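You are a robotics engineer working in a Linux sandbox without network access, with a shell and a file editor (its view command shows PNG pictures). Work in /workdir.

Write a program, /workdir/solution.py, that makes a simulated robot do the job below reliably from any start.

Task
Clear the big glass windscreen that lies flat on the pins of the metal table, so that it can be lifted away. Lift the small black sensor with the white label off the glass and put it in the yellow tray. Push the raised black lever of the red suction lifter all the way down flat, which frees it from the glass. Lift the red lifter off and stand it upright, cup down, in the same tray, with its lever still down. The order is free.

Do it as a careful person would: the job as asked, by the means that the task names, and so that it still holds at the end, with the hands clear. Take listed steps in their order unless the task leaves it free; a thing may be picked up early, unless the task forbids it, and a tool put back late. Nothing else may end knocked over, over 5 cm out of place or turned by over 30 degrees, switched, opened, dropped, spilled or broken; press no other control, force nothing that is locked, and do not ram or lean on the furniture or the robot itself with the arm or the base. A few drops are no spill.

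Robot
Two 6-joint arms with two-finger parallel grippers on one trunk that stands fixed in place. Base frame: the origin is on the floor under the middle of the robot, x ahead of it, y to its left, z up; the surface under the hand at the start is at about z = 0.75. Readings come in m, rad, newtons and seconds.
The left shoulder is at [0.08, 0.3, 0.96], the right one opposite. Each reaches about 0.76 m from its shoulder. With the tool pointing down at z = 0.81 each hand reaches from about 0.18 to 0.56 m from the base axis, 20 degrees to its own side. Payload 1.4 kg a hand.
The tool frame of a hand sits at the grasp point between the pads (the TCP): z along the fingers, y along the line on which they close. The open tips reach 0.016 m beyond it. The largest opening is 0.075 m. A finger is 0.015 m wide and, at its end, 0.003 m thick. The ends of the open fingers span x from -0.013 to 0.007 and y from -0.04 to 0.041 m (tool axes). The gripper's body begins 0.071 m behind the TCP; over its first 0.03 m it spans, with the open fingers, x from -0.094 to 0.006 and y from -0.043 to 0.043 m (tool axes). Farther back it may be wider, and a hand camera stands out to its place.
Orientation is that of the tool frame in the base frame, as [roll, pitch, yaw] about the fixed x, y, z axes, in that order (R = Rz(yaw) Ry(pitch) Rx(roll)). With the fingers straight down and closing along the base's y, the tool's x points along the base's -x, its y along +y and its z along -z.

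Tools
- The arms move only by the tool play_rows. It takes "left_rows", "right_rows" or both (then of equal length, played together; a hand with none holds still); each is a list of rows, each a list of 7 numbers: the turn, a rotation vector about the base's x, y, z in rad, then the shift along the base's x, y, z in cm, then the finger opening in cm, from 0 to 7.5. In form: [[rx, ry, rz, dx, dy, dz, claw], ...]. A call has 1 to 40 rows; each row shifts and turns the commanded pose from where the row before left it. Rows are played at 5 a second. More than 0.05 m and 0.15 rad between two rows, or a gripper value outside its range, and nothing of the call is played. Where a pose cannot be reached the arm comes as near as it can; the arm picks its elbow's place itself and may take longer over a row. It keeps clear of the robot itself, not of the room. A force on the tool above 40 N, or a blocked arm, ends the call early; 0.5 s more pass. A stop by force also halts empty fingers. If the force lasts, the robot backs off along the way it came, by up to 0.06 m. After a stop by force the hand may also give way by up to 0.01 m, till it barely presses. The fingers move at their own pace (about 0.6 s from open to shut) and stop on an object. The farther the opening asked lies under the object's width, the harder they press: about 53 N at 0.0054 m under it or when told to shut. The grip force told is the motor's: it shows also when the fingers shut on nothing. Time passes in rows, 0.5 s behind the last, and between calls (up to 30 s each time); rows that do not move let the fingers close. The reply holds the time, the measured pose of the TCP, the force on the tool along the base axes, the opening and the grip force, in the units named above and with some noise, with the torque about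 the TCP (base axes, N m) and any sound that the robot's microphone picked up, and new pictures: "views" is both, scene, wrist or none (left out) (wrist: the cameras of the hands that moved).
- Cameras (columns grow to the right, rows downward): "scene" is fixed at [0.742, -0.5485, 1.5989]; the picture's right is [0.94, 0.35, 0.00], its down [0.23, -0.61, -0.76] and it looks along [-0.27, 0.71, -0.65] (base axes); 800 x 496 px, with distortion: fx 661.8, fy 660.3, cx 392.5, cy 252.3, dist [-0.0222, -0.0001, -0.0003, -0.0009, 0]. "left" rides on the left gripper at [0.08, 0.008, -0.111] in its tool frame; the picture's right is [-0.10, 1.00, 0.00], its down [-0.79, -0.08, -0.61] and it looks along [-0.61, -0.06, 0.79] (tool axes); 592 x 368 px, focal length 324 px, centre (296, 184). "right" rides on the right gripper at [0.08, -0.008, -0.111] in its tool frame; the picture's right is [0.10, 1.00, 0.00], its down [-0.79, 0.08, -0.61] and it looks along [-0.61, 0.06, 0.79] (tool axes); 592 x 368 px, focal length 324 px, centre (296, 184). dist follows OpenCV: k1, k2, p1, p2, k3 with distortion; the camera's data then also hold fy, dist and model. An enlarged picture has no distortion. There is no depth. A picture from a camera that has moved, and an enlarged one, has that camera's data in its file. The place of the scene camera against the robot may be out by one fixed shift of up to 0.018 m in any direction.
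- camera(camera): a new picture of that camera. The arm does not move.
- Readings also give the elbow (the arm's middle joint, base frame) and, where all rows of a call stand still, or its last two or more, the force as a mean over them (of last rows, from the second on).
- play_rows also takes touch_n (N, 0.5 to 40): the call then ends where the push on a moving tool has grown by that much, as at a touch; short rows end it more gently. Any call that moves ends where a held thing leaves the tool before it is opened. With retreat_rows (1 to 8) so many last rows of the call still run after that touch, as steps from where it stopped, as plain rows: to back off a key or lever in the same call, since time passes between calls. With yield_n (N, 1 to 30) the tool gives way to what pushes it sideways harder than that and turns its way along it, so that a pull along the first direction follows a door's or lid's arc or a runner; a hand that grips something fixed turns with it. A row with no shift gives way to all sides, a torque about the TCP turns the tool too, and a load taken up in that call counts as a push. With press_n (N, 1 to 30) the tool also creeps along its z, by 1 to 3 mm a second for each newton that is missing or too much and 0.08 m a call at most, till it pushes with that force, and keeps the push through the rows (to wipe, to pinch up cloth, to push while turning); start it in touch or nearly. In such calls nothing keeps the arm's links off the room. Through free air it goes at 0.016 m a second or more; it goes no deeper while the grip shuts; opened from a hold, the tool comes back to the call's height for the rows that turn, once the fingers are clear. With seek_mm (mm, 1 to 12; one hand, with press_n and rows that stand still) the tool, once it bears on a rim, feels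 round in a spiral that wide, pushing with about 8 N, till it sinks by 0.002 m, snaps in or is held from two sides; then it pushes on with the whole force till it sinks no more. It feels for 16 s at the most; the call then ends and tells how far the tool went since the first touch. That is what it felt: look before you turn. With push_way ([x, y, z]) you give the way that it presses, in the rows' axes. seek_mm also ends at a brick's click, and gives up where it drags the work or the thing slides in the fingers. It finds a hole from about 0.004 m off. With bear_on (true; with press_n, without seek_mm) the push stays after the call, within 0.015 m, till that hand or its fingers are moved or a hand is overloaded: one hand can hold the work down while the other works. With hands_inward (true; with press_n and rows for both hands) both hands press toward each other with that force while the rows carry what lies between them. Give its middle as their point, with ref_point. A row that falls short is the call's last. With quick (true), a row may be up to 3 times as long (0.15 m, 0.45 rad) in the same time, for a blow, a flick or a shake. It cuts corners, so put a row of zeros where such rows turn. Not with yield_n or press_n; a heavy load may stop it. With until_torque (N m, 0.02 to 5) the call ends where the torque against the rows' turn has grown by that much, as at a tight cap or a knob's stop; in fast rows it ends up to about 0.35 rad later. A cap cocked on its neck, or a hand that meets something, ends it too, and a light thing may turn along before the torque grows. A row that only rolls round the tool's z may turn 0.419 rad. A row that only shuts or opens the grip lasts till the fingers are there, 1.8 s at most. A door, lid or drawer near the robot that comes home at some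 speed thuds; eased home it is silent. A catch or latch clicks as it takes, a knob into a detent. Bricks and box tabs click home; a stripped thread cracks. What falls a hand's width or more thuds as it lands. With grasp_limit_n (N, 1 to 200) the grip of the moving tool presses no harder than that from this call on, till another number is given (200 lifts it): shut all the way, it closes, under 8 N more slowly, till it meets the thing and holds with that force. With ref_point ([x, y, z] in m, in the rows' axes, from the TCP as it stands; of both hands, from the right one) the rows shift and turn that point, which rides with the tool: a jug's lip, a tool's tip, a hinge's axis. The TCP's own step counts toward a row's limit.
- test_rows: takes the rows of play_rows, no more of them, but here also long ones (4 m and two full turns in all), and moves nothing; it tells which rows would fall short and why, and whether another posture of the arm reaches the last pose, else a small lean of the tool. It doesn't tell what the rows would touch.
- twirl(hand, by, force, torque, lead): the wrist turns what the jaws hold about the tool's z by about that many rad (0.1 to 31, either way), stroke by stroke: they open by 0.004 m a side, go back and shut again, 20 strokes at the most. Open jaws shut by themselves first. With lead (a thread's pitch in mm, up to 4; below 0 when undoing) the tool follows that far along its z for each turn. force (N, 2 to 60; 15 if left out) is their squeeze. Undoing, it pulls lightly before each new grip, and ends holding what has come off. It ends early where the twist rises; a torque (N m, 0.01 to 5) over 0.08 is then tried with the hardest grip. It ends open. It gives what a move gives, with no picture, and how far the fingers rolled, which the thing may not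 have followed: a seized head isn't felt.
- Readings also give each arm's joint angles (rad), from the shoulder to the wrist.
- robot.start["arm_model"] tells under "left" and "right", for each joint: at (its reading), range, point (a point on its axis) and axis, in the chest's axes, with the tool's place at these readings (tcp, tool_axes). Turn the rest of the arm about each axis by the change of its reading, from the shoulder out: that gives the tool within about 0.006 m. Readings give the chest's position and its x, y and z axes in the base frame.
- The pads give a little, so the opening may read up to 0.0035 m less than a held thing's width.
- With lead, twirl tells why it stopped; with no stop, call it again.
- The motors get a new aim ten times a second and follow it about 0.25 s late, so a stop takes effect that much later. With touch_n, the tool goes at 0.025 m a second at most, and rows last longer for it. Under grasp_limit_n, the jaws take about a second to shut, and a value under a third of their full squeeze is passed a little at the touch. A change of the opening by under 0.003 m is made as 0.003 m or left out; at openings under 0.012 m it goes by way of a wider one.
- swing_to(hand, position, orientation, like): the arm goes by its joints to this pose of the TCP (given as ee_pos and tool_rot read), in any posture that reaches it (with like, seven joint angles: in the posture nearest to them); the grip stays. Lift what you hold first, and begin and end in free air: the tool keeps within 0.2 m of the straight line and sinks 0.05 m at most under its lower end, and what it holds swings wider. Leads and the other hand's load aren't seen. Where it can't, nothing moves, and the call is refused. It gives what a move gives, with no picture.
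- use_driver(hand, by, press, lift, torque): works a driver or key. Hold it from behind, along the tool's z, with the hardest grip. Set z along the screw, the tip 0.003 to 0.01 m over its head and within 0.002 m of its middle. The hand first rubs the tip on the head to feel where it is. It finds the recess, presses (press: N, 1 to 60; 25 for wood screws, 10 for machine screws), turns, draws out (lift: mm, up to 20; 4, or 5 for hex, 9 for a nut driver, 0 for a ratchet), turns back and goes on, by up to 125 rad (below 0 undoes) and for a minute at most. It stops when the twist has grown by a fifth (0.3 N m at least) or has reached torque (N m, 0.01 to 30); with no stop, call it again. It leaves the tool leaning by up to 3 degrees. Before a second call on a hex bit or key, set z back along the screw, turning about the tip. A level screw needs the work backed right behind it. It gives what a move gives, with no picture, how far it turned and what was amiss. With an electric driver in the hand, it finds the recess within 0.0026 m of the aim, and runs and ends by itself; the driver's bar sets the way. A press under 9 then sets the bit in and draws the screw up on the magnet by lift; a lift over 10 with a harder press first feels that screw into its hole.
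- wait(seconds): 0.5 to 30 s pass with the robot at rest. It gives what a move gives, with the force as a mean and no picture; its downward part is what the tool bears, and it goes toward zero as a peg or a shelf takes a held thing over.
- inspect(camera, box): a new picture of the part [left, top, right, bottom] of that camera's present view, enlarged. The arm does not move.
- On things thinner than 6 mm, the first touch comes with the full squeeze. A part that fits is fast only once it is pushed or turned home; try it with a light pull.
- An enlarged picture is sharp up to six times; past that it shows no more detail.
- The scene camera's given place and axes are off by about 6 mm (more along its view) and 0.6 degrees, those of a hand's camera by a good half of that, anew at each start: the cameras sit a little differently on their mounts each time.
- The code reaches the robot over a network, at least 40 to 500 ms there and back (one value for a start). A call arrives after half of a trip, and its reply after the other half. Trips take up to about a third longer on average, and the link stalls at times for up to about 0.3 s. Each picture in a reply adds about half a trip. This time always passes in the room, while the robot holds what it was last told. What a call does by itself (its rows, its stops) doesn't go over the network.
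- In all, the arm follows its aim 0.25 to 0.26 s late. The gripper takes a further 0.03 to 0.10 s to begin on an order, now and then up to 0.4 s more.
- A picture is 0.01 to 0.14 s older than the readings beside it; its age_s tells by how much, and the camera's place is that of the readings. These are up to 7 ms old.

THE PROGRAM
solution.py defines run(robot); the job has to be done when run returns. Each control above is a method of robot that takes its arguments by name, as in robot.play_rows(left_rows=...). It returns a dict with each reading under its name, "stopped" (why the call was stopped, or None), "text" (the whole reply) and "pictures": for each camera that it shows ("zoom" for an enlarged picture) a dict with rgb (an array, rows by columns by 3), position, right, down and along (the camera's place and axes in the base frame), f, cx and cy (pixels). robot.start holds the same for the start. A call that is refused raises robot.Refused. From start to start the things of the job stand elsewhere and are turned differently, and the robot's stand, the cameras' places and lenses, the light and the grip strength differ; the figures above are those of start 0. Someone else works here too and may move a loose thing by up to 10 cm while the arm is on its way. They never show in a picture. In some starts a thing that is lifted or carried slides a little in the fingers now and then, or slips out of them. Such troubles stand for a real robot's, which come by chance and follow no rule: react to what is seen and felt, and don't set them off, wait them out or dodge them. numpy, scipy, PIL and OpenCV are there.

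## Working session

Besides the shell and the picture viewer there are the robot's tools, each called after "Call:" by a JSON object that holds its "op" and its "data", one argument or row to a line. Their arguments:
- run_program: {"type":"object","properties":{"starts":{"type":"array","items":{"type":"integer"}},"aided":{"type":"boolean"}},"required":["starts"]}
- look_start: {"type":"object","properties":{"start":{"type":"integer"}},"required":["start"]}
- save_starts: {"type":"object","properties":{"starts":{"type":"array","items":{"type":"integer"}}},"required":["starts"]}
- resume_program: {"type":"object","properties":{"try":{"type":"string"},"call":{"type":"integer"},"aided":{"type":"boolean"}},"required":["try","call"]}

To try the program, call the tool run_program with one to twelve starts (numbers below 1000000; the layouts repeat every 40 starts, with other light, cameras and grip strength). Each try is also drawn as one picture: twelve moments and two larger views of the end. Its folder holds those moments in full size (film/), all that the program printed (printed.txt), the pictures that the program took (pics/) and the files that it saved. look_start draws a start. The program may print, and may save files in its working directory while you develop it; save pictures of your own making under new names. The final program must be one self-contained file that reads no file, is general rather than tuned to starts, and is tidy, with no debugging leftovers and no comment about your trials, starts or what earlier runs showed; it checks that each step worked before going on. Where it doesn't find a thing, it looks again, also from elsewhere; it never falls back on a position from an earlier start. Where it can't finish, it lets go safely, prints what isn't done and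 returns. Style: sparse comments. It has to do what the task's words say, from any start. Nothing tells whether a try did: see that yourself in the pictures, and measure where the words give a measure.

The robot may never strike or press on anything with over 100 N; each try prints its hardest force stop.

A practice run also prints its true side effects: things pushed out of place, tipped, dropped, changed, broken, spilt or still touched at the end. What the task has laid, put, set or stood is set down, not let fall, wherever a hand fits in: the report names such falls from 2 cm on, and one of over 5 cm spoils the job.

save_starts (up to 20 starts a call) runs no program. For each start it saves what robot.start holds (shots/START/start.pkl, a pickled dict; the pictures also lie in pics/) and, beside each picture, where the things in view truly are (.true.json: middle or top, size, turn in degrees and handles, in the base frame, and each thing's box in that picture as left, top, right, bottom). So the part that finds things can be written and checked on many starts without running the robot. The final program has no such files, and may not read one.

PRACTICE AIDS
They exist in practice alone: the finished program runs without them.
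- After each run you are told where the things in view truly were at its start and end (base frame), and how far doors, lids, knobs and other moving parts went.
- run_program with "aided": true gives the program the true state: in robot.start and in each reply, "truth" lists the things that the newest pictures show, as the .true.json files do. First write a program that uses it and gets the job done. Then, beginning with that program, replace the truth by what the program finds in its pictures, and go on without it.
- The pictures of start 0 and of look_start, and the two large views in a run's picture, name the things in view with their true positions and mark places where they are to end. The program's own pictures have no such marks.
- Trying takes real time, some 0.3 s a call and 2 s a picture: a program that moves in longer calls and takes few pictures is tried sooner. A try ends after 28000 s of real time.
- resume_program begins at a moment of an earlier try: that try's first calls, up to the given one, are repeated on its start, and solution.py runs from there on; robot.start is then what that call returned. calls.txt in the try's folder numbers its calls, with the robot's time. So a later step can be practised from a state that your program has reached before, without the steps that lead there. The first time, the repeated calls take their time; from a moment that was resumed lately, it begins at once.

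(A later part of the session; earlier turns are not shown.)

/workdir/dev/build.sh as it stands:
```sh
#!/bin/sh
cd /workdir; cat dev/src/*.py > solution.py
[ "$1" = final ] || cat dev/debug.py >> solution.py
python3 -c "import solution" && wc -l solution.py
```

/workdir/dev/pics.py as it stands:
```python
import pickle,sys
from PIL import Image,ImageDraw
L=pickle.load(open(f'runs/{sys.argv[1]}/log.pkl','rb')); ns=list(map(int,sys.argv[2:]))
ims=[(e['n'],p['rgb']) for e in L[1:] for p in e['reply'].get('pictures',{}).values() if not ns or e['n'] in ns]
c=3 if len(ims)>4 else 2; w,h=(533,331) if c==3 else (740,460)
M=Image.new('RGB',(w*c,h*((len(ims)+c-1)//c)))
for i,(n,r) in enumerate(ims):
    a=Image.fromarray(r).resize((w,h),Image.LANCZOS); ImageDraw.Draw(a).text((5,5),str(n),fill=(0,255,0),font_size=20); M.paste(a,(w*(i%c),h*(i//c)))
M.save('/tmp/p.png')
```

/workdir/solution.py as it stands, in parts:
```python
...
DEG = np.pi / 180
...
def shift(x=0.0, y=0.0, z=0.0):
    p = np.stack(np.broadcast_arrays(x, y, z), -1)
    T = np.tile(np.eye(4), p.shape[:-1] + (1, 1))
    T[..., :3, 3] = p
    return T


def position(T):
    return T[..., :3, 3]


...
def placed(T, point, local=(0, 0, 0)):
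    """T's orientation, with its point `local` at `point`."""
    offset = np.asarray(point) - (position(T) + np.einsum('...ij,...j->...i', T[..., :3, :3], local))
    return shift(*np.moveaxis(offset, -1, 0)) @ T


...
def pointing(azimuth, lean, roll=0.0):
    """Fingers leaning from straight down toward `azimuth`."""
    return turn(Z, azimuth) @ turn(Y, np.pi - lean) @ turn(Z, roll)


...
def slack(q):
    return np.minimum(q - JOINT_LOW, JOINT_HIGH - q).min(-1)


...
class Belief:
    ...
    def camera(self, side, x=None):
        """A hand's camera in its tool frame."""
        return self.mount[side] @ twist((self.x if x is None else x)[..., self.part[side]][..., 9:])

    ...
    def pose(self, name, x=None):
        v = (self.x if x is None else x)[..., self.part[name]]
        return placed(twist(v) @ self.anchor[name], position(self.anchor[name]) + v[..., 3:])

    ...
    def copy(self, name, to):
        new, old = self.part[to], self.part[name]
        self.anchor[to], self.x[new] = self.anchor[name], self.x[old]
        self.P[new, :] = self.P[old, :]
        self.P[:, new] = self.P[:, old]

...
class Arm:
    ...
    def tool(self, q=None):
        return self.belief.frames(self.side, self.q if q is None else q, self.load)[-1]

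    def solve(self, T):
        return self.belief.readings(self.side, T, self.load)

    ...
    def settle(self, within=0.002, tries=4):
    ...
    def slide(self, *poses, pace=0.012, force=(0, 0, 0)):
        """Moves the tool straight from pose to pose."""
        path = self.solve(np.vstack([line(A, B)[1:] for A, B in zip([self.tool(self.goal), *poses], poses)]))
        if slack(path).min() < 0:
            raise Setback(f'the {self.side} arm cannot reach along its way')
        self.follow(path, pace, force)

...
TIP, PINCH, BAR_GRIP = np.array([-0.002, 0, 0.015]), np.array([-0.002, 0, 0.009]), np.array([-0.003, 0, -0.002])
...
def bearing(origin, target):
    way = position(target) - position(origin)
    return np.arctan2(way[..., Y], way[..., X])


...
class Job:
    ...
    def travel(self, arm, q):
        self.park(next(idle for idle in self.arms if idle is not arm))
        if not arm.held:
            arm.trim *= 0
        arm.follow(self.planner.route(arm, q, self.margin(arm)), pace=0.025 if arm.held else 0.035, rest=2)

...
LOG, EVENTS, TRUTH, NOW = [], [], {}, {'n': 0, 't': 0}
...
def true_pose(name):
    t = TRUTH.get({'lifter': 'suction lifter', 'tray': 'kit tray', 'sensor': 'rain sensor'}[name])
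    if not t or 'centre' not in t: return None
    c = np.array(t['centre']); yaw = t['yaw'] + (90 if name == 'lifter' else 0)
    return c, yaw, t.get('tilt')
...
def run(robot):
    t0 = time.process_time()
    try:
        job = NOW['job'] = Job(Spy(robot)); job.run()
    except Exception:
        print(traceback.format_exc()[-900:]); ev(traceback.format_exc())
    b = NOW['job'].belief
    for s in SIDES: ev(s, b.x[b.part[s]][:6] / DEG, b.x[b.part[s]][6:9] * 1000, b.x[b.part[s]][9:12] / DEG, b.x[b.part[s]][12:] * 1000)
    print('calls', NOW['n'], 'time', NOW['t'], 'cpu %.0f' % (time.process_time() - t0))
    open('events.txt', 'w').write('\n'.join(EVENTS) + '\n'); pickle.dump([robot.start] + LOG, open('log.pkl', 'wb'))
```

Call:
{"op": "run_program", "data": {
  "starts": [1,3,6,9],
  "aided": true
}}

```text
start 1: the program ran to its end; ended at 2881 s after 671 calls; force stops 0; side effects: sensor tipped; picture: runs/016_start1/film.png
truly, at the start (base frame, m): rain sensor middle [0.616, -0.092, 0.983], turned 46.0 degrees; kit tray top [0.427, 0.05, 0.754], turned 15.0 degrees; red lifter lever middle [0.604, 0.106, 1.014], turned to 51.9 degrees (shut 0.0, open 52.0); suction lifter middle [0.62, 0.106, 1.005], turned -90.0 degrees; near stop roller middle [0.494, -0.19, 0.901], turned to 0.0 degrees (shut 0.0, open 360.0); far stop roller middle [0.494, -0.56, 0.901], turned to 0.0 degrees (shut 0.0, open 360.0); kit tray middle [0.427, 0.05, 0.767], turned 15.0 degrees
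truly, at the end (base frame, m): rain sensor middle [0.607, -0.114, 0.995], turned 90.0 degrees; kit tray top [0.427, 0.05, 0.754], turned 15.0 degrees; red lifter lever middle [0.604, 0.106, 1.014], turned to 51.9 degrees (shut 0.0, open 52.0); suction lifter middle [0.62, 0.106, 1.005], turned -90.0 degrees; far stop roller middle [0.494, -0.56, 0.901], turned to 0.0 degrees (shut 0.0, open 360.0)
truly, parts that move: red lifter lever turns from 0 (shut) to 52 (open) degrees: 51.9 at the start, 51.9 to 51.9 on the way, 51.9 at the end; near stop roller turns from 0 (shut) to 360 (open) degrees: 0 at the start, 0 to 0 on the way, 0 at the end; far stop roller turns from 0 (shut) to 360 (open) degrees: 0 at the start, 0 to 0 on the way, 0 at the end; glass feeler slides from 0 (shut) to 25 (open) mm: 10.8 at the start, 10.8 to 10.8 on the way, 10.8 at the end
Setback: the sensor was not where it was expected.
Setback: the sensor is nowhere to be seen.
Setback: the sensor was not where it was expected.
Setback: the sensor is nowhere to be seen.
Setback: the sensor is nowhere to be seen.
Setback: the sensor is nowhere to be seen.
Setback: the sensor is nowhere to be seen.
Setback: the sensor is nowhere to be seen.
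Setback: the sensor is nowhere to be seen.
Setback: the sensor is nowhere to be seen.
Setback: the sensor is nowhere to be seen.
Setback: the sensor is nowhere to be seen.
Setback: the sensor is nowhere to be seen.
Setback: the sensor is nowhere to be seen.
Setback: the sensor is nowhere to be seen.
Setback: the sensor is nowhere to be seen.
Not done: the sensor is not in the tray; the lifter is not in the tray; the lever is not down
calls 671 time 2880.8 cpu 467

start 3: the program ran to its end; ended at 202 s after 85 calls; force stops 0; side effects: none; picture: runs/016_start3/film.png
truly, at the start (base frame, m): rain sensor middle [0.498, -0.595, 0.984], turned 113.0 degrees; kit tray top [0.338, -0.165, 0.754], turned 37.0 degrees; red lifter lever middle [0.573, -0.352, 1.014], turned to 51.9 degrees (shut 0.0, open 52.0); suction lifter middle [0.584, -0.364, 1.005], turned -135.0 degrees; near stop roller middle [0.286, -0.484, 0.901], turned to 0.0 degrees (shut 0.0, open 360.0); far stop roller middle [0.024, -0.745, 0.901], turned to 0.0 degrees (shut 0.0, open 360.0)
truly, at the end (base frame, m): rain sensor middle [0.382, -0.104, 0.765], turned -142.0 degrees; kit tray top [0.341, -0.169, 0.754], turned 37.0 degrees; red lifter lever middle [0.307, -0.16, 0.791], turned to -0.0 degrees (shut 0.0, open 52.0); suction lifter middle [0.324, -0.181, 0.802], turned -141.0 degrees; near stop roller middle [0.286, -0.484, 0.901], turned to 0.0 degrees (shut 0.0, open 360.0); far stop roller middle [0.024, -0.745, 0.901], turned to 0.0 degrees (shut 0.0, open 360.0); black-edged windscreen middle [0.554, -0.899, 0.937], turned 135.0 degrees
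truly, parts that move: red lifter lever turns from 0 (shut) to 52 (open) degrees: 51.9 at the start, -0 to 51.9 on the way, -0 at the end; near stop roller turns from 0 (shut) to 360 (open) degrees: 0 at the start, 0 to 0 on the way, 0 at the end; far stop roller turns from 0 (shut) to 360 (open) degrees: 0 at the start, 0 to 0 on the way, 0 at the end; glass feeler slides from 0 (shut) to 25 (open) mm: 10.8 at the start, 10.8 to 10.8 on the way, 10.8 at the end
Setback: the tray was not where it was expected.
Done.
calls 85 time 201.5 cpu 14

start 6: the program ran to its end; ended at 397 s after 126 calls; force stops 0; side effects: none; picture: runs/016_start6/film.png
truly, at the start (base frame, m): rain sensor middle [0.711, -0.119, 0.984], turned 31.0 degrees; kit tray top [0.296, 0.306, 0.754], turned 21.0 degrees; red lifter lever middle [0.604, 0.106, 1.014], turned to 51.9 degrees (shut 0.0, open 52.0); suction lifter middle [0.62, 0.106, 1.005], turned -90.0 degrees; kit tray middle [0.296, 0.306, 0.767], turned 21.0 degrees; near stop roller middle [0.494, -0.19, 0.901], turned to 0.0 degrees (shut 0.0, open 360.0)
truly, at the end (base frame, m): rain sensor middle [0.348, 0.354, 0.765], turned 29.0 degrees; red lifter lever middle [0.263, 0.268, 0.791], turned to -0.0 degrees (shut 0.0, open 52.0); suction lifter middle [0.272, 0.293, 0.802], turned -21.0 degrees
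truly, parts that move: red lifter lever turns from 0 (shut) to 52 (open) degrees: 51.9 at the start, -0 to 51.9 on the way, -0 at the end; near stop roller turns from 0 (shut) to 360 (open) degrees: 0 at the start, 0 to 0 on the way, 0 at the end; glass feeler slides from 0 (shut) to 25 (open) mm: 10.8 at the start, 10.8 to 10.8 on the way, 10.8 at the end; far stop roller turns from 0 (shut) to 360 (open) degrees: 0 at the start, 0 to 0 on the way, 0 at the end
Setback: the left arm cannot get at the sensor.
Done.
calls 126 time 397.2 cpu 37

start 9: the program ran to its end; ended at 424 s after 134 calls; force stops 0; side effects: none; picture: runs/016_start9/film.png
truly, at the start (base frame, m): rain sensor middle [0.673, -0.112, 0.983], turned -76.0 degrees; kit tray top [0.347, -0.077, 0.754], turned -76.0 degrees; red lifter lever middle [0.604, 0.106, 1.014], turned to 51.9 degrees (shut 0.0, open 52.0); suction lifter middle [0.62, 0.106, 1.005], turned -90.0 degrees; near stop roller middle [0.494, -0.19, 0.901], turned to 0.0 degrees (shut 0.0, open 360.0); kit tray middle [0.347, -0.077, 0.767], turned -76.0 degrees; far stop roller middle [0.494, -0.56, 0.901], turned to 0.0 degrees (shut 0.0, open 360.0)
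truly, at the end (base frame, m): rain sensor middle [0.317, -0.028, 0.765], turned -52.0 degrees; kit tray top [0.352, -0.084, 0.754], turned -76.0 degrees; red lifter lever middle [0.349, -0.085, 0.791], turned to -0.0 degrees (shut 0.0, open 52.0); suction lifter middle [0.364, -0.108, 0.802], turned -148.0 degrees; far stop roller middle [0.494, -0.56, 0.901], turned to 0.0 degrees (shut 0.0, open 360.0)
truly, parts that move: red lifter lever turns from 0 (shut) to 52 (open) degrees: 51.9 at the start, -0 to 51.9 on the way, -0 at the end; near stop roller turns from 0 (shut) to 360 (open) degrees: 0 at the start, 0 to 0 on the way, 0 at the end; far stop roller turns from 0 (shut) to 360 (open) degrees: 0 at the start, 0 to 0 on the way, 0 at the end; glass feeler slides from 0 (shut) to 25 (open) mm: 10.8 at the start, 10.8 to 10.8 on the way, 10.8 at the end
Setback: the sensor has moved, or what the hand holds.
Setback: the sensor has moved, or what the hand holds.
Setback: the tray was not where it was expected.
Setback: the left arm finds no view of the tray.
Done.
calls 134 time 423.8 cpu 49
```

```bash
cd /workdir; head -48 runs/016_start1/events.txt | cut -c1-200; python3 dev/pics.py 016_start1 $(grep "sight sensor" runs/016_start1/events.txt | awk '{print $1}' | uniq | sed -n 2,10p)
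```

```text
  0   0.0     sight lifter scene ok NEW 1.00/1.0 d [nan nan nan] range 0.76 err [ -5 -20   0   0]
  0   0.0     sight tray scene ok NEW 1.00/1.0 d [nan nan nan] range 0.98 err [-11 -23   0  -1]
  0   0.0     sight sensor scene ok NEW 1.04/1.0 -0.20/1.0 -0.43/1.0 d [nan nan nan] range 0.89 err [ -6 -29   0   0]
  4  17.4 FETCH_SENSOR
  4  17.4 LOOK lifter
  6  32.0   travel right miss [0 0 0] lean 62 q [ 0.71  0.49  0.77  0.81  0.31 -1.11]  s [616 -92 983] y46 t2 l [ 620  106 1005] y0 t6
  7  32.0     sight lifter hand ok  1.00/1.0 d [-21.7  23.6  24.3] range 0.33 err [ 1 -6  0  0]
  7  32.0     lever seen 52 true 51.9
  7  32.0 LOOK tray
  8  38.1   travel right miss [2 2 1] lean 21 q [ 0.75  0.58  1.37  0.77  0.   -0.2 ]  s [616 -92 983] y46 t2 l [ 620  106 1005] y0 t6
  9  38.1     sight tray hand ok  0.98/1.0 d [-1.3  6.7 11.1] range 0.25 err [0 1 0 0]
  9  38.1 LOOK sensor
 11  49.2   travel right miss [-1 -1  1] lean 54 q [ 0.16  0.67  0.74  0.74 -0.28  1.58]  s [616 -92 983] y46 t2 l [ 620  106 1005] y0 t6
 12  49.2     sight sensor hand MISS  0.33/1.0 0.28/1.0 0.01/1.0 -0.01/1.0 d [0. 0. 0.] range 0.18 err [ 3 -6 -1  0]
 13  49.2     sight sensor scene ok  1.06/1.0 d [0.1 0.3 0.1] range 0.89 err [ 3 -6 -1  0]
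 14  54.2   travel right miss [-1  0 -3] lean 53 q [ 0.21  0.48  0.93  0.77 -0.31  1.2 ]  s [616 -92 983] y46 t2 l [ 620  106 1005] y0 t6
 15  54.2     sight sensor hand ok  0.96/1.0 d [-2.1 -4.3  4.1] range 0.23 err [ 6 -4 -1  0]
 15  54.2 APPROACH cost 3.1 lean 45
 16  57.2   grip 0 0.0 s [616 -92 983] y46 t2 l [ 620  106 1005] y0 t6
 17  64.6   travel right miss [1 1 1] lean 45 q [ 0.4   0.55  0.94  0.82 -0.11 -1.46]  s [616 -92 983] y46 t2 l [ 620  106 1005] y0 t6
 18  64.6     sight sensor hand ok  0.70/1.0 0.40/1.0 0.71/1.0 -0.17/1.0 d [0.8 4.4 2.7] range 0.18 err [ 3 -4 -1  0]
 19  67.5   slide [ 0  1 -1] [ 612 -102 1025]  s [616 -92 983] y46 t2 l [ 620  106 1005] y0 t6 51.9
 19  67.5   settle [ 0  1 -1] trim [0. 0. 0. 0. 0. 0.]
 19  67.5 DRAG_SENSOR
 20  70.0   slide [2 3 4] [ 613 -100 1009]  s [622 -90 982] y46 t2 l [ 620  106 1005] y0 t6 51.9
 21  73.0   slide [ -3  -1 -14] [ 578 -129  994]  s [620 -90 982] y46 t2 l [ 620  106 1005] y0 t6 51.9
 22  75.0   slide [ 1 -1  0] [ 582 -130 1043]  s [620 -90 982] y46 t2 l [ 620  106 1005] y0 t6 51.9
 22  75.0 FETCH_SENSOR
 22  75.0 LOOK sensor
 23  80.9   travel right miss [ 0 -1  0] lean 47 q [ 0.3   0.66  0.49  1.12 -0.16 -0.65]  s [620 -90 982] y46 t2 l [ 620  106 1005] y0 t6
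 24  80.9     sight sensor hand ok  -0.52/1.0 0.97/1.0 0.36/1.0 0.64/1.0 d [-16.4  -0.6  43.5] range 0.22 err [ 9 -7  1  0]
 24  80.9     sight lifter hand ok  0.87/1.0 d [-5.9 -1.   0.4] range 0.38 err [ 3 -4  1  1]
 24  80.9 APPROACH cost 3.2 lean 45
 25  88.1   travel right miss [ 0  2 -1] lean 45 q [ 0.36  0.59  0.85  0.89 -0.24 -1.5 ]  s [620 -90 982] y46 t2 l [ 620  106 1005] y0 t6
 26  88.1     sight sensor hand ok  0.80/1.0 d [-0.1  4.2  4. ] range 0.18 err [ 2 -5  1  0]
 27  89.8   slide [ 1  2 -3] [ 616 -101 1023]  s [620 -90 982] y46 t2 l [ 620  106 1005] y0 t6 51.9
 28  91.2   settle [ 0 -1  0] trim [-0.  -0.5  0.4 -0.2  0.  -0. ]
 28  91.2 DRAG_SENSOR
 29  93.6   slide [ 0 -1  4] [ 616 -104 1009]  s [623 -89 982] y46 t2 l [ 620  106 1005] y0 t6 51.9
 30  96.3   slide [ -3  -2 -14] [ 592 -139  993]  s [622 -92 983] y46 t2 l [ 620  106 1005] y0 t6 51.9
 31  98.3   slide [-1 -1  2] [ 594 -139 1044]  s [622 -92 983] y46 t2 l [ 620  106 1005] y0 t6 51.9
 31  98.3 FETCH_SENSOR
 31  98.3 LOOK sensor
 32 102.9   travel right miss [-1  1  0] lean 45 q [ 0.39  0.48  0.89  0.91 -0.05 -1.26]  s [622 -92 983] y46 t2 l [ 620  106 1005] y0 t6
 33 102.9     sight sensor hand ok  0.96/1.0 d [-16.6   3.3  32.5] range 0.22 err [ 1 -6  0  0]
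 33 102.9 APPROACH cost 3.2 lean 45
 34 106.4   travel right miss [-1  0  1] lean 45 q [ 0.38  0.57  0.88  0.87 -0.2  -1.51]  s [622 -92 983] y46 t2 l [ 620  106 1005] y0 t6
 35 106.4     sight sensor hand ok  0.80/1.0 0.39/1.0 0.80/1.0 -0.27/1.0 d [ 0.3 -0.4 -0.4] range 0.18 err [ 1 -7  0  0]
```

View /tmp/p.png

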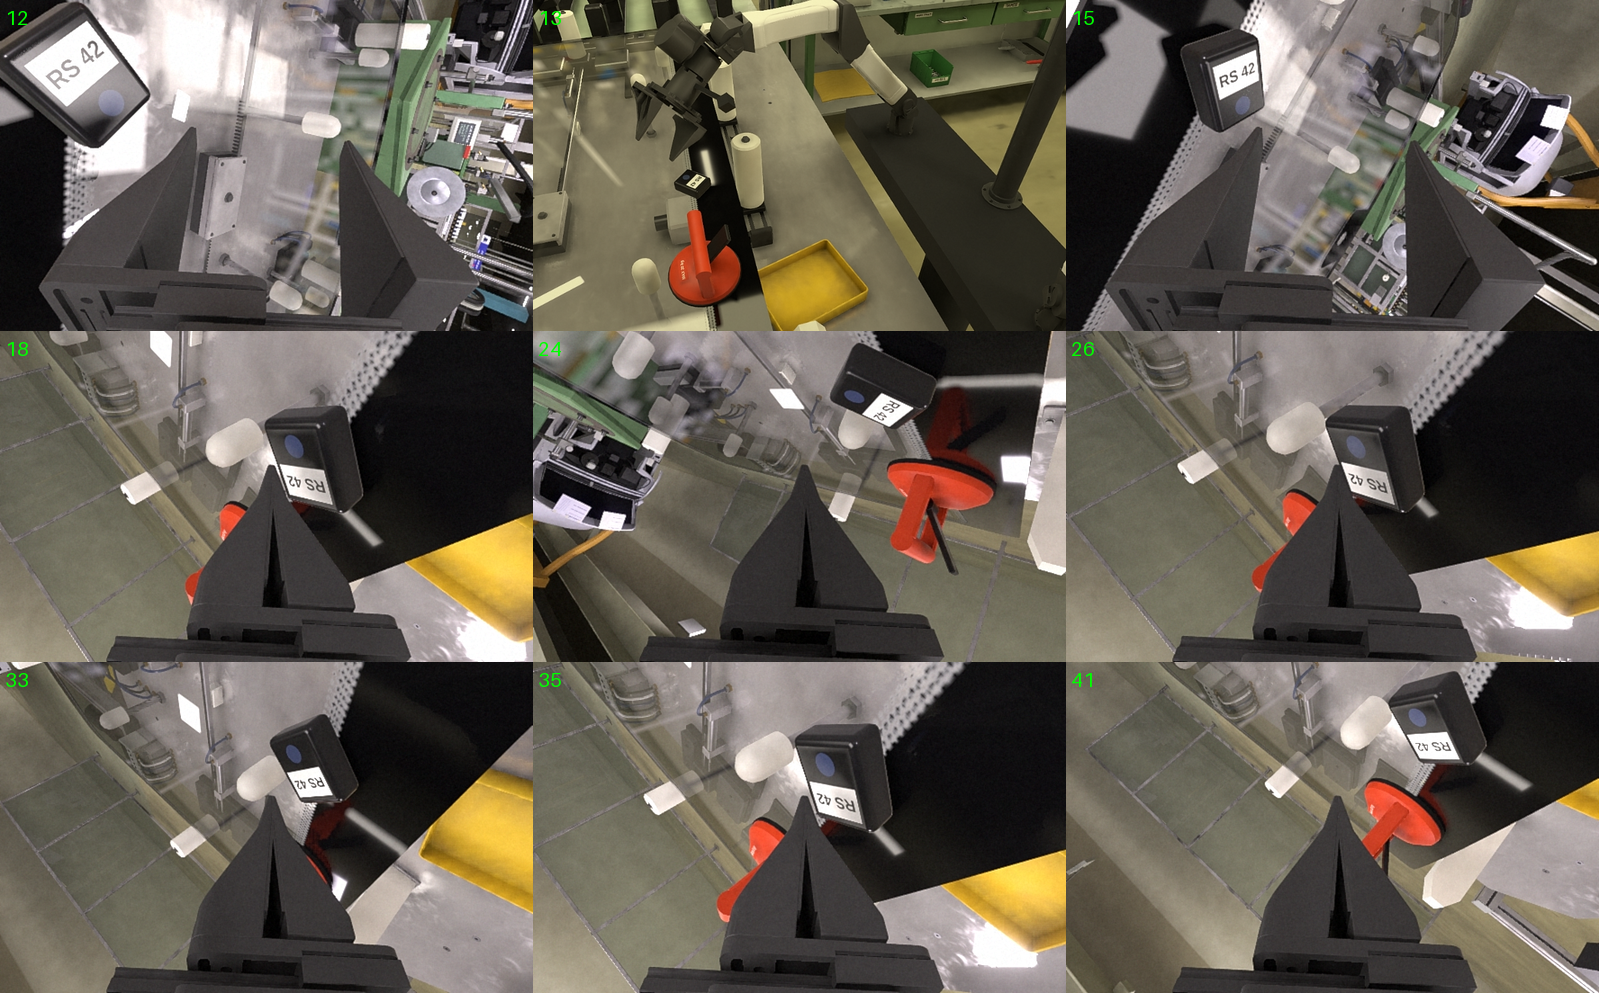

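```bash
cd /workdir; sed -n 49,125p runs/016_start1/events.txt | grep -v "sight\|LOOK\|travel" | cut -c1-130 | head -50; for s in 6 9; do echo == $s; grep -A4 "DRAG" runs/016_start$s/events.txt | cut -c1-130; grep -B7 DRAG runs/016_start$s/events.txt | grep "travel\|APPR" | cut -c1-130; done
```

```text
 36 109.4   slide [ 1 -1  1] [ 617 -107 1027]  s [622 -92 983] y46 t2 l [ 620  106 1005] y0 t6 51.9
 36 109.4   settle [ 1 -1  1] trim [-0. -0.  0. -0.  0. -0.]
 36 109.4 DRAG_SENSOR
 37 111.8   slide [1 0 5] [ 617 -107 1011]  s [626 -90 982] y46 t2 l [ 620  106 1005] y0 t6 51.9
 38 114.7   slide [ -4  -1 -15] [ 592 -143  993]  s [626 -90 982] y46 t2 l [ 620  106 1005] y0 t6 51.9
 39 116.7   slide [ 1 -1 -3] [ 597 -142 1039]  s [626 -90 982] y46 t2 l [ 620  106 1005] y0 t6 51.9
 39 116.7 FETCH_SENSOR
 41 121.6 APPROACH cost 3.2 lean 45
 45 130.4   slide [0 0 0] [ 618 -103 1026]  s [626 -90 982] y46 t2 l [ 620  106 1005] y0 t6 51.9
 45 130.4   settle [0 0 0] trim [-0. -0.  0. -0.  0. -0.]
 45 130.4 DRAG_SENSOR
 46 132.9   slide [0 2 4] [ 619 -102 1010]  s [632 -88 982] y47 t2 l [ 620  106 1005] y0 t6 51.9
 47 135.7   slide [ -4   0 -13] [ 595 -138  994]  s [ 613 -108  995] y90 t88 l [ 620  106 1005] y0 t6 51.9
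 48 137.8   slide [ 0 -1 -1] [ 599 -139 1041]  s [ 613 -108  995] y90 t88 l [ 620  106 1005] y0 t6 51.9
 48 137.8 FETCH_SENSOR
 57 161.4 FIND sensor
 68 211.6 SETBACK in look the sensor was not where it was expected
 68 211.6 SETBACK in fetch_sensor the sensor was not where it was expected
 68 211.6 FETCH_SENSOR
 78 242.2 FIND sensor
105 379.1 SETBACK in find the sensor is nowhere to be seen
105 379.1 SETBACK in look the sensor is nowhere to be seen
105 379.1 SETBACK in fetch_sensor the sensor is nowhere to be seen
105 379.1 FETCH_SENSOR
== 6
 32 129.7 DRAG_SENSOR
 33 132.2   slide [-1  0  1] [ 699 -123 1005]  s [ 716 -118  984] y31 t2 l [ 620  106 1005] y0 t6 51.9
 34 139.9   slide [-1  1  1] [ 568 -215 1008]  s [ 588 -203  987] y24 t1 l [ 620  106 1005] y0 t6 51.9
 35 142.3   slide [-2  1  0] [ 567 -215 1042]  s [ 588 -203  987] y24 t1 l [ 620  106 1005] y0 t6 51.9
 35 142.3 FETCH_SENSOR
--
 47 183.4 DRAG_SENSOR
 48 185.9   slide [0 0 3] [ 566 -192 1006]  s [ 590 -204  987] y24 t1 l [ 620  106 1005] y0 t6 51.9
 49 189.7   slide [ 0 -4  3] [ 559 -117 1007]  s [ 579 -129  984] y24 t2 l [ 620  106 1005] y0 t6 51.9
 50 191.9   slide [-1  0 -8] [ 558 -113 1031]  s [ 578 -129  984] y24 t2 l [ 620  106 1005] y0 t6 51.9
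 50 191.9 FETCH_SENSOR
 28 123.0   travel right miss [0 1 4] lean 70 q [ 0.1   0.89  0.63  0.39 -0.27  1.67]  s [ 711 -119  984] y31 t2 l [ 620  106 1005
 30 126.5   travel right miss [ 1  0 -6] lean 59 q [ 0.16  0.81  0.77  0.52 -0.19  1.45]  s [ 711 -119  984] y31 t2 l [ 620  106 1
 44 178.2   travel left miss [ -1  -2 -10] lean 79 q [-0.72  0.98  0.53  0.29 -0.15 -1.78]  s [ 588 -203  987] y24 t1 l [ 620  106
 46 181.7   travel left miss [0 0 3] lean 75 q [-0.69  1.    0.6   0.27  0.02 -1.36]  s [ 588 -203  987] y24 t1 l [ 620  106 1005]
== 9
 17  73.8 DRAG_SENSOR
 18  76.3   slide [2 0 3] [ 667 -117 1008]  s [ 675 -112  983] y-76 t2 l [ 620  106 1005] y0 t6 51.9
 19  81.7   slide [ -4  -2 -16] [ 584 -142  991]  s [ 674 -112  983] y-76 t2 l [ 620  106 1005] y0 t6 51.9
 20  84.0   slide [ 0 -1 -3] [ 588 -141 1038]  s [ 674 -112  983] y-76 t2 l [ 620  106 1005] y0 t6 51.9
 20  84.0 FETCH_SENSOR
--
 43 172.5 DRAG_SENSOR
 44 174.9   slide [2 3 4] [ 733 -117 1007]  s [ 740 -104  983] y-77 t2 l [ 620  106 1005] y0 t6 51.9
 45 183.0   slide [4 1 3] [ 576 -105 1006]  s [589 -91 982] y-83 t2 l [ 620  106 1005] y0 t6 51.9
 46 185.2   slide [ 1 -1 -4] [ 573 -107 1034]  s [588 -92 983] y-83 t2 l [ 620  106 1005] y0 t6 51.9
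 46 185.2 FETCH_SENSOR
 12  54.8 APPROACH cost 3.1 lean 50
 15  71.6   travel right miss [-1 -1  3] lean 50 q [0.24 0.73 0.75 0.8  0.04 1.62]  s [ 673 -112  983] y-76 t2 l [ 620  106 1005] 
 38 151.9 APPROACH cost 3.8 lean 64
 40 168.6   travel right miss [ 1  0 -2] lean 64 q [ 0.36  0.92  0.67  0.44  0.09 -1.56]  s [ 738 -104  983] y-77 t2 l [ 620  106 
```

```bash
cd /workdir; cat > dev/x1.py <<'EOF'

class Quit(Exception): pass
def drag_test(s, arm, on, half, end, off):
    b = s.belief; offset = position(b.pose('sensor') @ shift(z=0.011)) - true_pose('sensor')[0]
    az = bearing(arm.base, b.pose('sensor')); u = np.array([np.cos(az), np.sin(az), 0])
    sense = lambda: (s.robot.camera(camera='scene') if 0 else None, true_pose('sensor')[0].copy())[1]
    for lean, roll in ((45, -85), (55, -85), (66, -85), (55, 85)):
        O = pointing(az, lean * DEG, roll * DEG)
        for N, mu in ((2, 0), (2, 0.7), (4, 0.7), (7, 0.7)):
            out = []
            for sign in (-1, 1):
                top = sense() + offset + [0, 0, 0.013] + 0.004 * u
                at = lambda d, z: placed(O, top + d * u + [0, 0, z], TIP)
                s.travel(arm, arm.solve(at(0, 0.02))); arm.settle()
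                arm.slide(at(0, 0.0), pace=0.005)
                p0, t0 = sense(), position(arm.tool())
                for f in (0.5, 1): arm.slide(at(0, 0), pace=0.005, force=(0, 0, -N * f))
                p1, t1 = sense(), position(arm.tool())
                arm.slide(at(sign * 0.014, 0), pace=0.004, force=np.array([0, 0, -N]) + sign * mu * N * u)
                p2, t2 = sense(), position(arm.tool())
                arm.slide(at(sign * 0.014, 0.003), pace=0.005); arm.slide(at(sign * 0.014, 0.02))
                out.append('press s%3.0f t%3.0f z%3.0f  drag s%3.0f t%3.0f  off s%3.0f' % (1000 * (p1 - p0) @ u, 1000 * (t1 - t0) @ u, 1000 * (t1 - t0)[2], 1000 * (p2 - p1) @ u, 1000 * (t2 - t1) @ u, 1000 * (sense() - p2) @ u))
            print(lean, roll, N, mu, ' | '.join(out))
    raise Quit
Job.drag_sensor = drag_test
EOF
dev/build.sh; cat dev/x1.py >> solution.py; sed -i 's/print(traceback.format_exc()\[-900:\])/print(traceback.format_exc()[-200:])/' solution.py
```

```text
1488 solution.py
```

Call:
{"op": "run_program", "data": {
  "starts": [1],
  "aided": true
}}

```text
start 1: the program ran to its end; ended at 556 s after 292 calls; force stops 0; side effects: none; picture: runs/017_start1/film.png
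truly, at the start (base frame, m): rain sensor middle [0.616, -0.092, 0.983], turned 46.0 degrees; kit tray top [0.427, 0.05, 0.754], turned 15.0 degrees; red lifter lever middle [0.604, 0.106, 1.014], turned to 51.9 degrees (shut 0.0, open 52.0); suction lifter middle [0.62, 0.106, 1.005], turned -90.0 degrees; near stop roller middle [0.494, -0.19, 0.901], turned to 0.0 degrees (shut 0.0, open 360.0); far stop roller middle [0.494, -0.56, 0.901], turned to 0.0 degrees (shut 0.0, open 360.0); kit tray middle [0.427, 0.05, 0.767], turned 15.0 degrees
truly, at the end (base frame, m): rain sensor middle [0.641, -0.078, 0.982], turned 47.0 degrees; kit tray top [0.427, 0.05, 0.754], turned 15.0 degrees; red lifter lever middle [0.604, 0.107, 1.014], turned to 51.9 degrees (shut 0.0, open 52.0); suction lifter middle [0.62, 0.106, 1.005], turned -90.0 degrees; near stop roller middle [0.494, -0.19, 0.901], turned to 0.0 degrees (shut 0.0, open 360.0); kit tray middle [0.427, 0.05, 0.767], turned 15.0 degrees; black-edged windscreen middle [0.977, -0.294, 0.937], turned -180.0 degrees
truly, parts that move: red lifter lever turns from 0 (shut) to 52 (open) degrees: 51.9 at the start, 51.9 to 51.9 on the way, 51.9 at the end; near stop roller turns from 0 (shut) to 360 (open) degrees: 0 at the start, 0 to 0 on the way, 0 at the end; far stop roller turns from 0 (shut) to 360 (open) degrees: 0 at the start, 0 to 0 on the way, 0 at the end
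45 -85 2 0 press s  0 t  1 z -1  drag s  0 t-15  off s  0 | press s  0 t  1 z -1  drag s  0 t 10  off s  0
45 -85 2 0.7 press s  0 t  0 z -1  drag s  0 t-16  off s -1 | press s  0 t  0 z -2  drag s  0 t 13  off s  0
45 -85 4 0.7 press s  0 t  0 z -2  drag s  0 t-16  off s  0 | press s  0 t -1 z -2  drag s  0 t 16  off s  0
45 -85 7 0.7 press s  0 t -2 z -5  drag s -8 t-17  off s  0 | press s  1 t  1 z -5  drag s  0 t 19  off s  0
55 -85 2 0 press s  0 t -0 z -3  drag s -3 t-12  off s -0 | press s  0 t  0 z -1  drag s  3 t 12  off s  0
55 -85 2 0.7 press s  0 t  1 z -1  drag s -6 t-15  off s  0 | press s  0 t -0 z -2  drag s  4 t 13  off s  0
55 -85 4 0.7 press s  0 t  0 z -4  drag s -1 t-15  off s -1 | press s  1 t  0 z -3  drag s  6 t 17  off s  0
55 -85 7 0.7 press s  0 t  0 z -4  drag s  0 t-17  off s  0 | press s  0 t  0 z -4  drag s  5 t 19  off s  0
66 -85 2 0 press s  0 t  1 z -1  drag s -3 t-12  off s -1 | press s  0 t  1 z -1  drag s  5 t 13  off s  0
66 -85 2 0.7 press s  0 t -0 z -2  drag s -4 t-14  off s  0 | press s  0 t  0 z -1  drag s  8 t 15  off s -0
66 -85 4 0.7 press s  0 t -0 z -3  drag s -1 t-14  off s  0 | press s  0 t -0 z -3  drag s  0 t 16  off s  0
66 -85 7 0.7 press s  0 t -0 z -5  drag s -1 t-16  off s  0 | press s  0 t -0 z -5  drag s  4 t 17  off s  0
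55 85 2 0 press s  0 t -1 z -4  drag s -4 t-12  off s  0 | press s  0 t  1 z -1  drag s  4 t 13  off s  0
55 85 2 0.7 press s  0 t  1 z  0  drag s -4 t-13  off s  0 | press s  0 t  1 z -1  drag s  3 t 13  off s  0
55 85 4 0.7 press s  0 t  0 z -2  drag s -6 t-16  off s -1 | press s  1 t -0 z -3  drag s  8 t 17  off s -0
55 85 7 0.7 press s  0 t  1 z -3  drag s -4 t-15  off s  0 | press s  0 t -0 z -4  drag s 12 t 18  off s  0
le "solution.py", line 1258, in fetch_sensor
    self.drag_sensor(arm, *stages[1:])
    ~~~~~~~~~~~~~~~~^^^^^^^^^^^^^^^^^^
  File "solution.py", line 1512, in drag_test
    raise Quit
<run_path>.Quit

calls 292 time 556.2 cpu 13
```

```bash
cd /workdir; cat > dev/x1.py <<'EOF'

class Quit(Exception): pass
def drag_test(s, arm, on, half, end, off):
    b = s.belief; offset = position(b.pose('sensor') @ shift(z=0.011)) - true_pose('sensor')[0]
    az = bearing(arm.base, b.pose('sensor')); u = np.array([np.cos(az), np.sin(az), 0])
    sense = lambda: true_pose('sensor')[0].copy()
    print('grip', LOG[-1]['reply'][arm.side + '_grasp_force'])
    for lean, roll in ((45, -85), (45, -30), (45, 0), (58, -85), (58, -55), (70, -85), (70, -65), (70, 85)):
        O = pointing(az, lean * DEG, roll * DEG); out = []
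        for N, mu in ((1.5, 0.7), (5, 0.7)):
            for sign in (-1, 1):
                top = sense() + offset + [0, 0, 0.013] - 0.004 * u * sign
                at = lambda d, z: placed(O, top + d * u + [0, 0, z], TIP)
                if slack(arm.solve(at(0.02, 0))) < 0: continue
                s.travel(arm, arm.solve(at(0, 0.015))); arm.settle(0.003, 1)
                arm.slide(at(0, 0.0), pace=0.005)
                arm.slide(at(0, 0), pace=0.005, force=(0, 0, -N))
                p1, t1 = sense(), position(arm.tool())
                arm.slide(at(sign * 0.02, 0), pace=0.004, force=np.array([0, 0, -N]) + sign * mu * N * u)
                p2, t2 = sense(), position(arm.tool())
                arm.slide(at(sign * 0.02, 0.015))
                out.append('%3.0f/%3.0f' % (1000 * (p2 - p1) @ u, 1000 * (t2 - t1) @ u))
        print(lean, roll, ' | '.join(out))
    raise Quit
Job.drag_sensor = drag_test
EOF
dev/build.sh; cat dev/x1.py >> solution.py; sed -i 's/print(traceback.format_exc()\[-900:\])/print(traceback.format_exc()[-30:])/' solution.py
```

```text
1488 solution.py
```

Call:
{"op": "run_program", "data": {
  "starts": [1,41,5],
  "aided": true
}}

```text
start 1: the program ran to its end; ended at 592 s after 219 calls; force stops 0; side effects: sensor was dragged, not carried; picture: runs/018_start1/film.png
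truly, at the start (base frame, m): rain sensor middle [0.616, -0.092, 0.983], turned 46.0 degrees; kit tray top [0.427, 0.05, 0.754], turned 15.0 degrees; red lifter lever middle [0.604, 0.106, 1.014], turned to 51.9 degrees (shut 0.0, open 52.0); suction lifter middle [0.62, 0.106, 1.005], turned -90.0 degrees; near stop roller middle [0.494, -0.19, 0.901], turned to 0.0 degrees (shut 0.0, open 360.0); far stop roller middle [0.494, -0.56, 0.901], turned to 0.0 degrees (shut 0.0, open 360.0); kit tray middle [0.427, 0.05, 0.767], turned 15.0 degrees
truly, at the end (base frame, m): rain sensor middle [0.69, -0.053, 0.98], turned 42.0 degrees; kit tray top [0.427, 0.05, 0.754], turned 15.0 degrees; red lifter lever middle [0.604, 0.107, 1.014], turned to 51.9 degrees (shut 0.0, open 52.0); suction lifter middle [0.62, 0.106, 1.005], turned -90.0 degrees; near stop roller middle [0.494, -0.19, 0.901], turned to 0.0 degrees (shut 0.0, open 360.0); black-edged windscreen middle [0.977, -0.294, 0.937], turned -180.0 degrees; kit tray middle [0.427, 0.05, 0.767], turned 15.0 degrees
truly, parts that move: red lifter lever turns from 0 (shut) to 52 (open) degrees: 51.9 at the start, 51.9 to 51.9 on the way, 51.9 at the end; near stop roller turns from 0 (shut) to 360 (open) degrees: 0 at the start, 0 to 0 on the way, 0 at the end; far stop roller turns from 0 (shut) to 360 (open) degrees: 0 at the start, 0 to 0 on the way, 0 at the end
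grip 44.9
Setback: the right arm cannot reach along its way.
grip 44.6
Setback: the right arm cannot reach along its way.
grip 44.8
Setback: the right arm cannot reach along its way.
grip 44.1
Setback: the right arm cannot reach along its way.
grip 44.8
45 -85   0/-21 |   0/ 21 |  -0/-23 |   3/ 26
45 -30 
45 0 
58 -85  -3/-19 |   6/ 20 |  -1/-21 |   4/ 25
58 -55  -1/-21 |   5/ 19 |  -1/-24 |   1/ 20
70 -85  -2/-18 |   4/ 20 |   0/-19 |   4/ 22
70 -65  -3/-18 |   8/ 20 |   0/-19 |   6/ 22
70 85  -6/-19 |   6/ 20 |   0/-19 |   4/ 20
   raise Quit
<run_path>.Quit

calls 219 time 592.0 cpu 57

start 41: the program ran to its end; ended at 497 s after 192 calls; force stops 0; side effects: none; picture: runs/018_start41/film.png
truly, at the start (base frame, m): rain sensor middle [0.616, -0.092, 0.983], turned 46.0 degrees; kit tray top [0.427, 0.05, 0.754], turned 15.0 degrees; red lifter lever middle [0.604, 0.106, 1.014], turned to 51.9 degrees (shut 0.0, open 52.0); suction lifter middle [0.62, 0.106, 1.005], turned -90.0 degrees; near stop roller middle [0.494, -0.19, 0.901], turned to 0.0 degrees (shut 0.0, open 360.0); kit tray middle [0.427, 0.05, 0.767], turned 15.0 degrees
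truly, at the end (base frame, m): rain sensor middle [0.624, -0.089, 0.982], turned 45.0 degrees; kit tray top [0.427, 0.05, 0.754], turned 15.0 degrees; red lifter lever middle [0.604, 0.107, 1.014], turned to 51.9 degrees (shut 0.0, open 52.0); suction lifter middle [0.62, 0.106, 1.005], turned -90.0 degrees; near stop roller middle [0.494, -0.19, 0.901], turned to 0.0 degrees (shut 0.0, open 360.0); kit tray middle [0.427, 0.05, 0.767], turned 15.0 degrees; black-edged windscreen middle [0.977, -0.294, 0.937], turned -180.0 degrees
truly, parts that move: red lifter lever turns from 0 (shut) to 52 (open) degrees: 51.9 at the start, 51.9 to 51.9 on the way, 51.9 at the end; near stop roller turns from 0 (shut) to 360 (open) degrees: 0 at the start, 0 to 0 on the way, 0 at the end
grip 44.0
45 -85  -3/-23 |   1/ 19 |  -5/-21 |   0/ 23
45 -30  -0/-20 |   0/ 21 |  -5/-25 |   0/ 28
45 0   0/-22 |   0/ 22 |  -4/-26 |   0/ 27
58 -85  -4/-21 |   6/ 20 |  -0/-21 |   1/ 22
58 -55  -2/-18 |   5/ 19 |   0/-21 |   0/ 22
70 -85  -5/-19 |   7/ 20 |   0/-19 |   1/ 22
70 -65  -4/-18 |   8/ 20 |  -1/-21 |   2/ 21
70 85  -5/-20 |   6/ 20 |  -1/-22 |   2/ 21
   raise Quit
<run_path>.Quit

calls 192 time 497.2 cpu 12

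start 5: the program ran to its end; ended at 370 s after 156 calls; force stops 0; side effects: sensor was dragged, not carried; picture: runs/018_start5/film.png
truly, at the start (base frame, m): rain sensor middle [0.674, -0.148, 0.983], turned 49.0 degrees; kit tray top [0.429, 0.039, 0.754], turned 49.0 degrees; red lifter lever middle [0.604, 0.056, 1.014], turned to 51.9 degrees (shut 0.0, open 52.0); suction lifter middle [0.62, 0.056, 1.005], turned -90.0 degrees; near stop roller middle [0.494, -0.24, 0.901], turned to 0.0 degrees (shut 0.0, open 360.0); kit tray middle [0.429, 0.039, 0.767], turned 49.0 degrees; far stop roller middle [0.494, -0.61, 0.901], turned to 0.0 degrees (shut 0.0, open 360.0); glass feeler middle [0.74, 0.37, 0.88], slid to 0.0108 (shut 0.0, open 0.025)
truly, at the end (base frame, m): rain sensor middle [0.698, -0.127, 0.982], turned 55.0 degrees; kit tray top [0.429, 0.039, 0.754], turned 49.0 degrees; red lifter lever middle [0.604, 0.057, 1.014], turned to 51.9 degrees (shut 0.0, open 52.0); suction lifter middle [0.62, 0.056, 1.005], turned -90.0 degrees; near stop roller middle [0.494, -0.24, 0.901], turned to 0.0 degrees (shut 0.0, open 360.0); black-edged windscreen middle [0.977, -0.344, 0.937], turned -180.0 degrees; kit tray middle [0.429, 0.039, 0.767], turned 49.0 degrees
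truly, parts that move: red lifter lever turns from 0 (shut) to 52 (open) degrees: 51.9 at the start, 51.9 to 51.9 on the way, 51.9 at the end; near stop roller turns from 0 (shut) to 360 (open) degrees: 0 at the start, 0 to 0 on the way, 0 at the end; far stop roller turns from 0 (shut) to 360 (open) degrees: 0 at the start, 0 to 0 on the way, 0 at the end; glass feeler slides from 0 (shut) to 25 (open) mm: 10.8 at the start, 10.8 to 10.8 on the way, 10.8 at the end
grip 40.8
45 -85  -1/-20 |   0/ 21 | -21/-22 |  23/ 23
45 -30 
45 0 
58 -85 -18/-19 |  17/ 19 | -19/-20 |  22/ 22
58 -55 -18/-20 |  16/ 17 | -22/-22 |  21/ 21
70 -85 -16/-18 |  19/ 20 | -19/-20 |  22/ 22
70 -65 -16/-18 |  19/ 20 | -18/-18 |  22/ 22
70 85 -16/-18 |  16/ 19 | -18/-19 |  22/ 22
   raise Quit
<run_path>.Quit

calls 156 time 370.1 cpu 13
```

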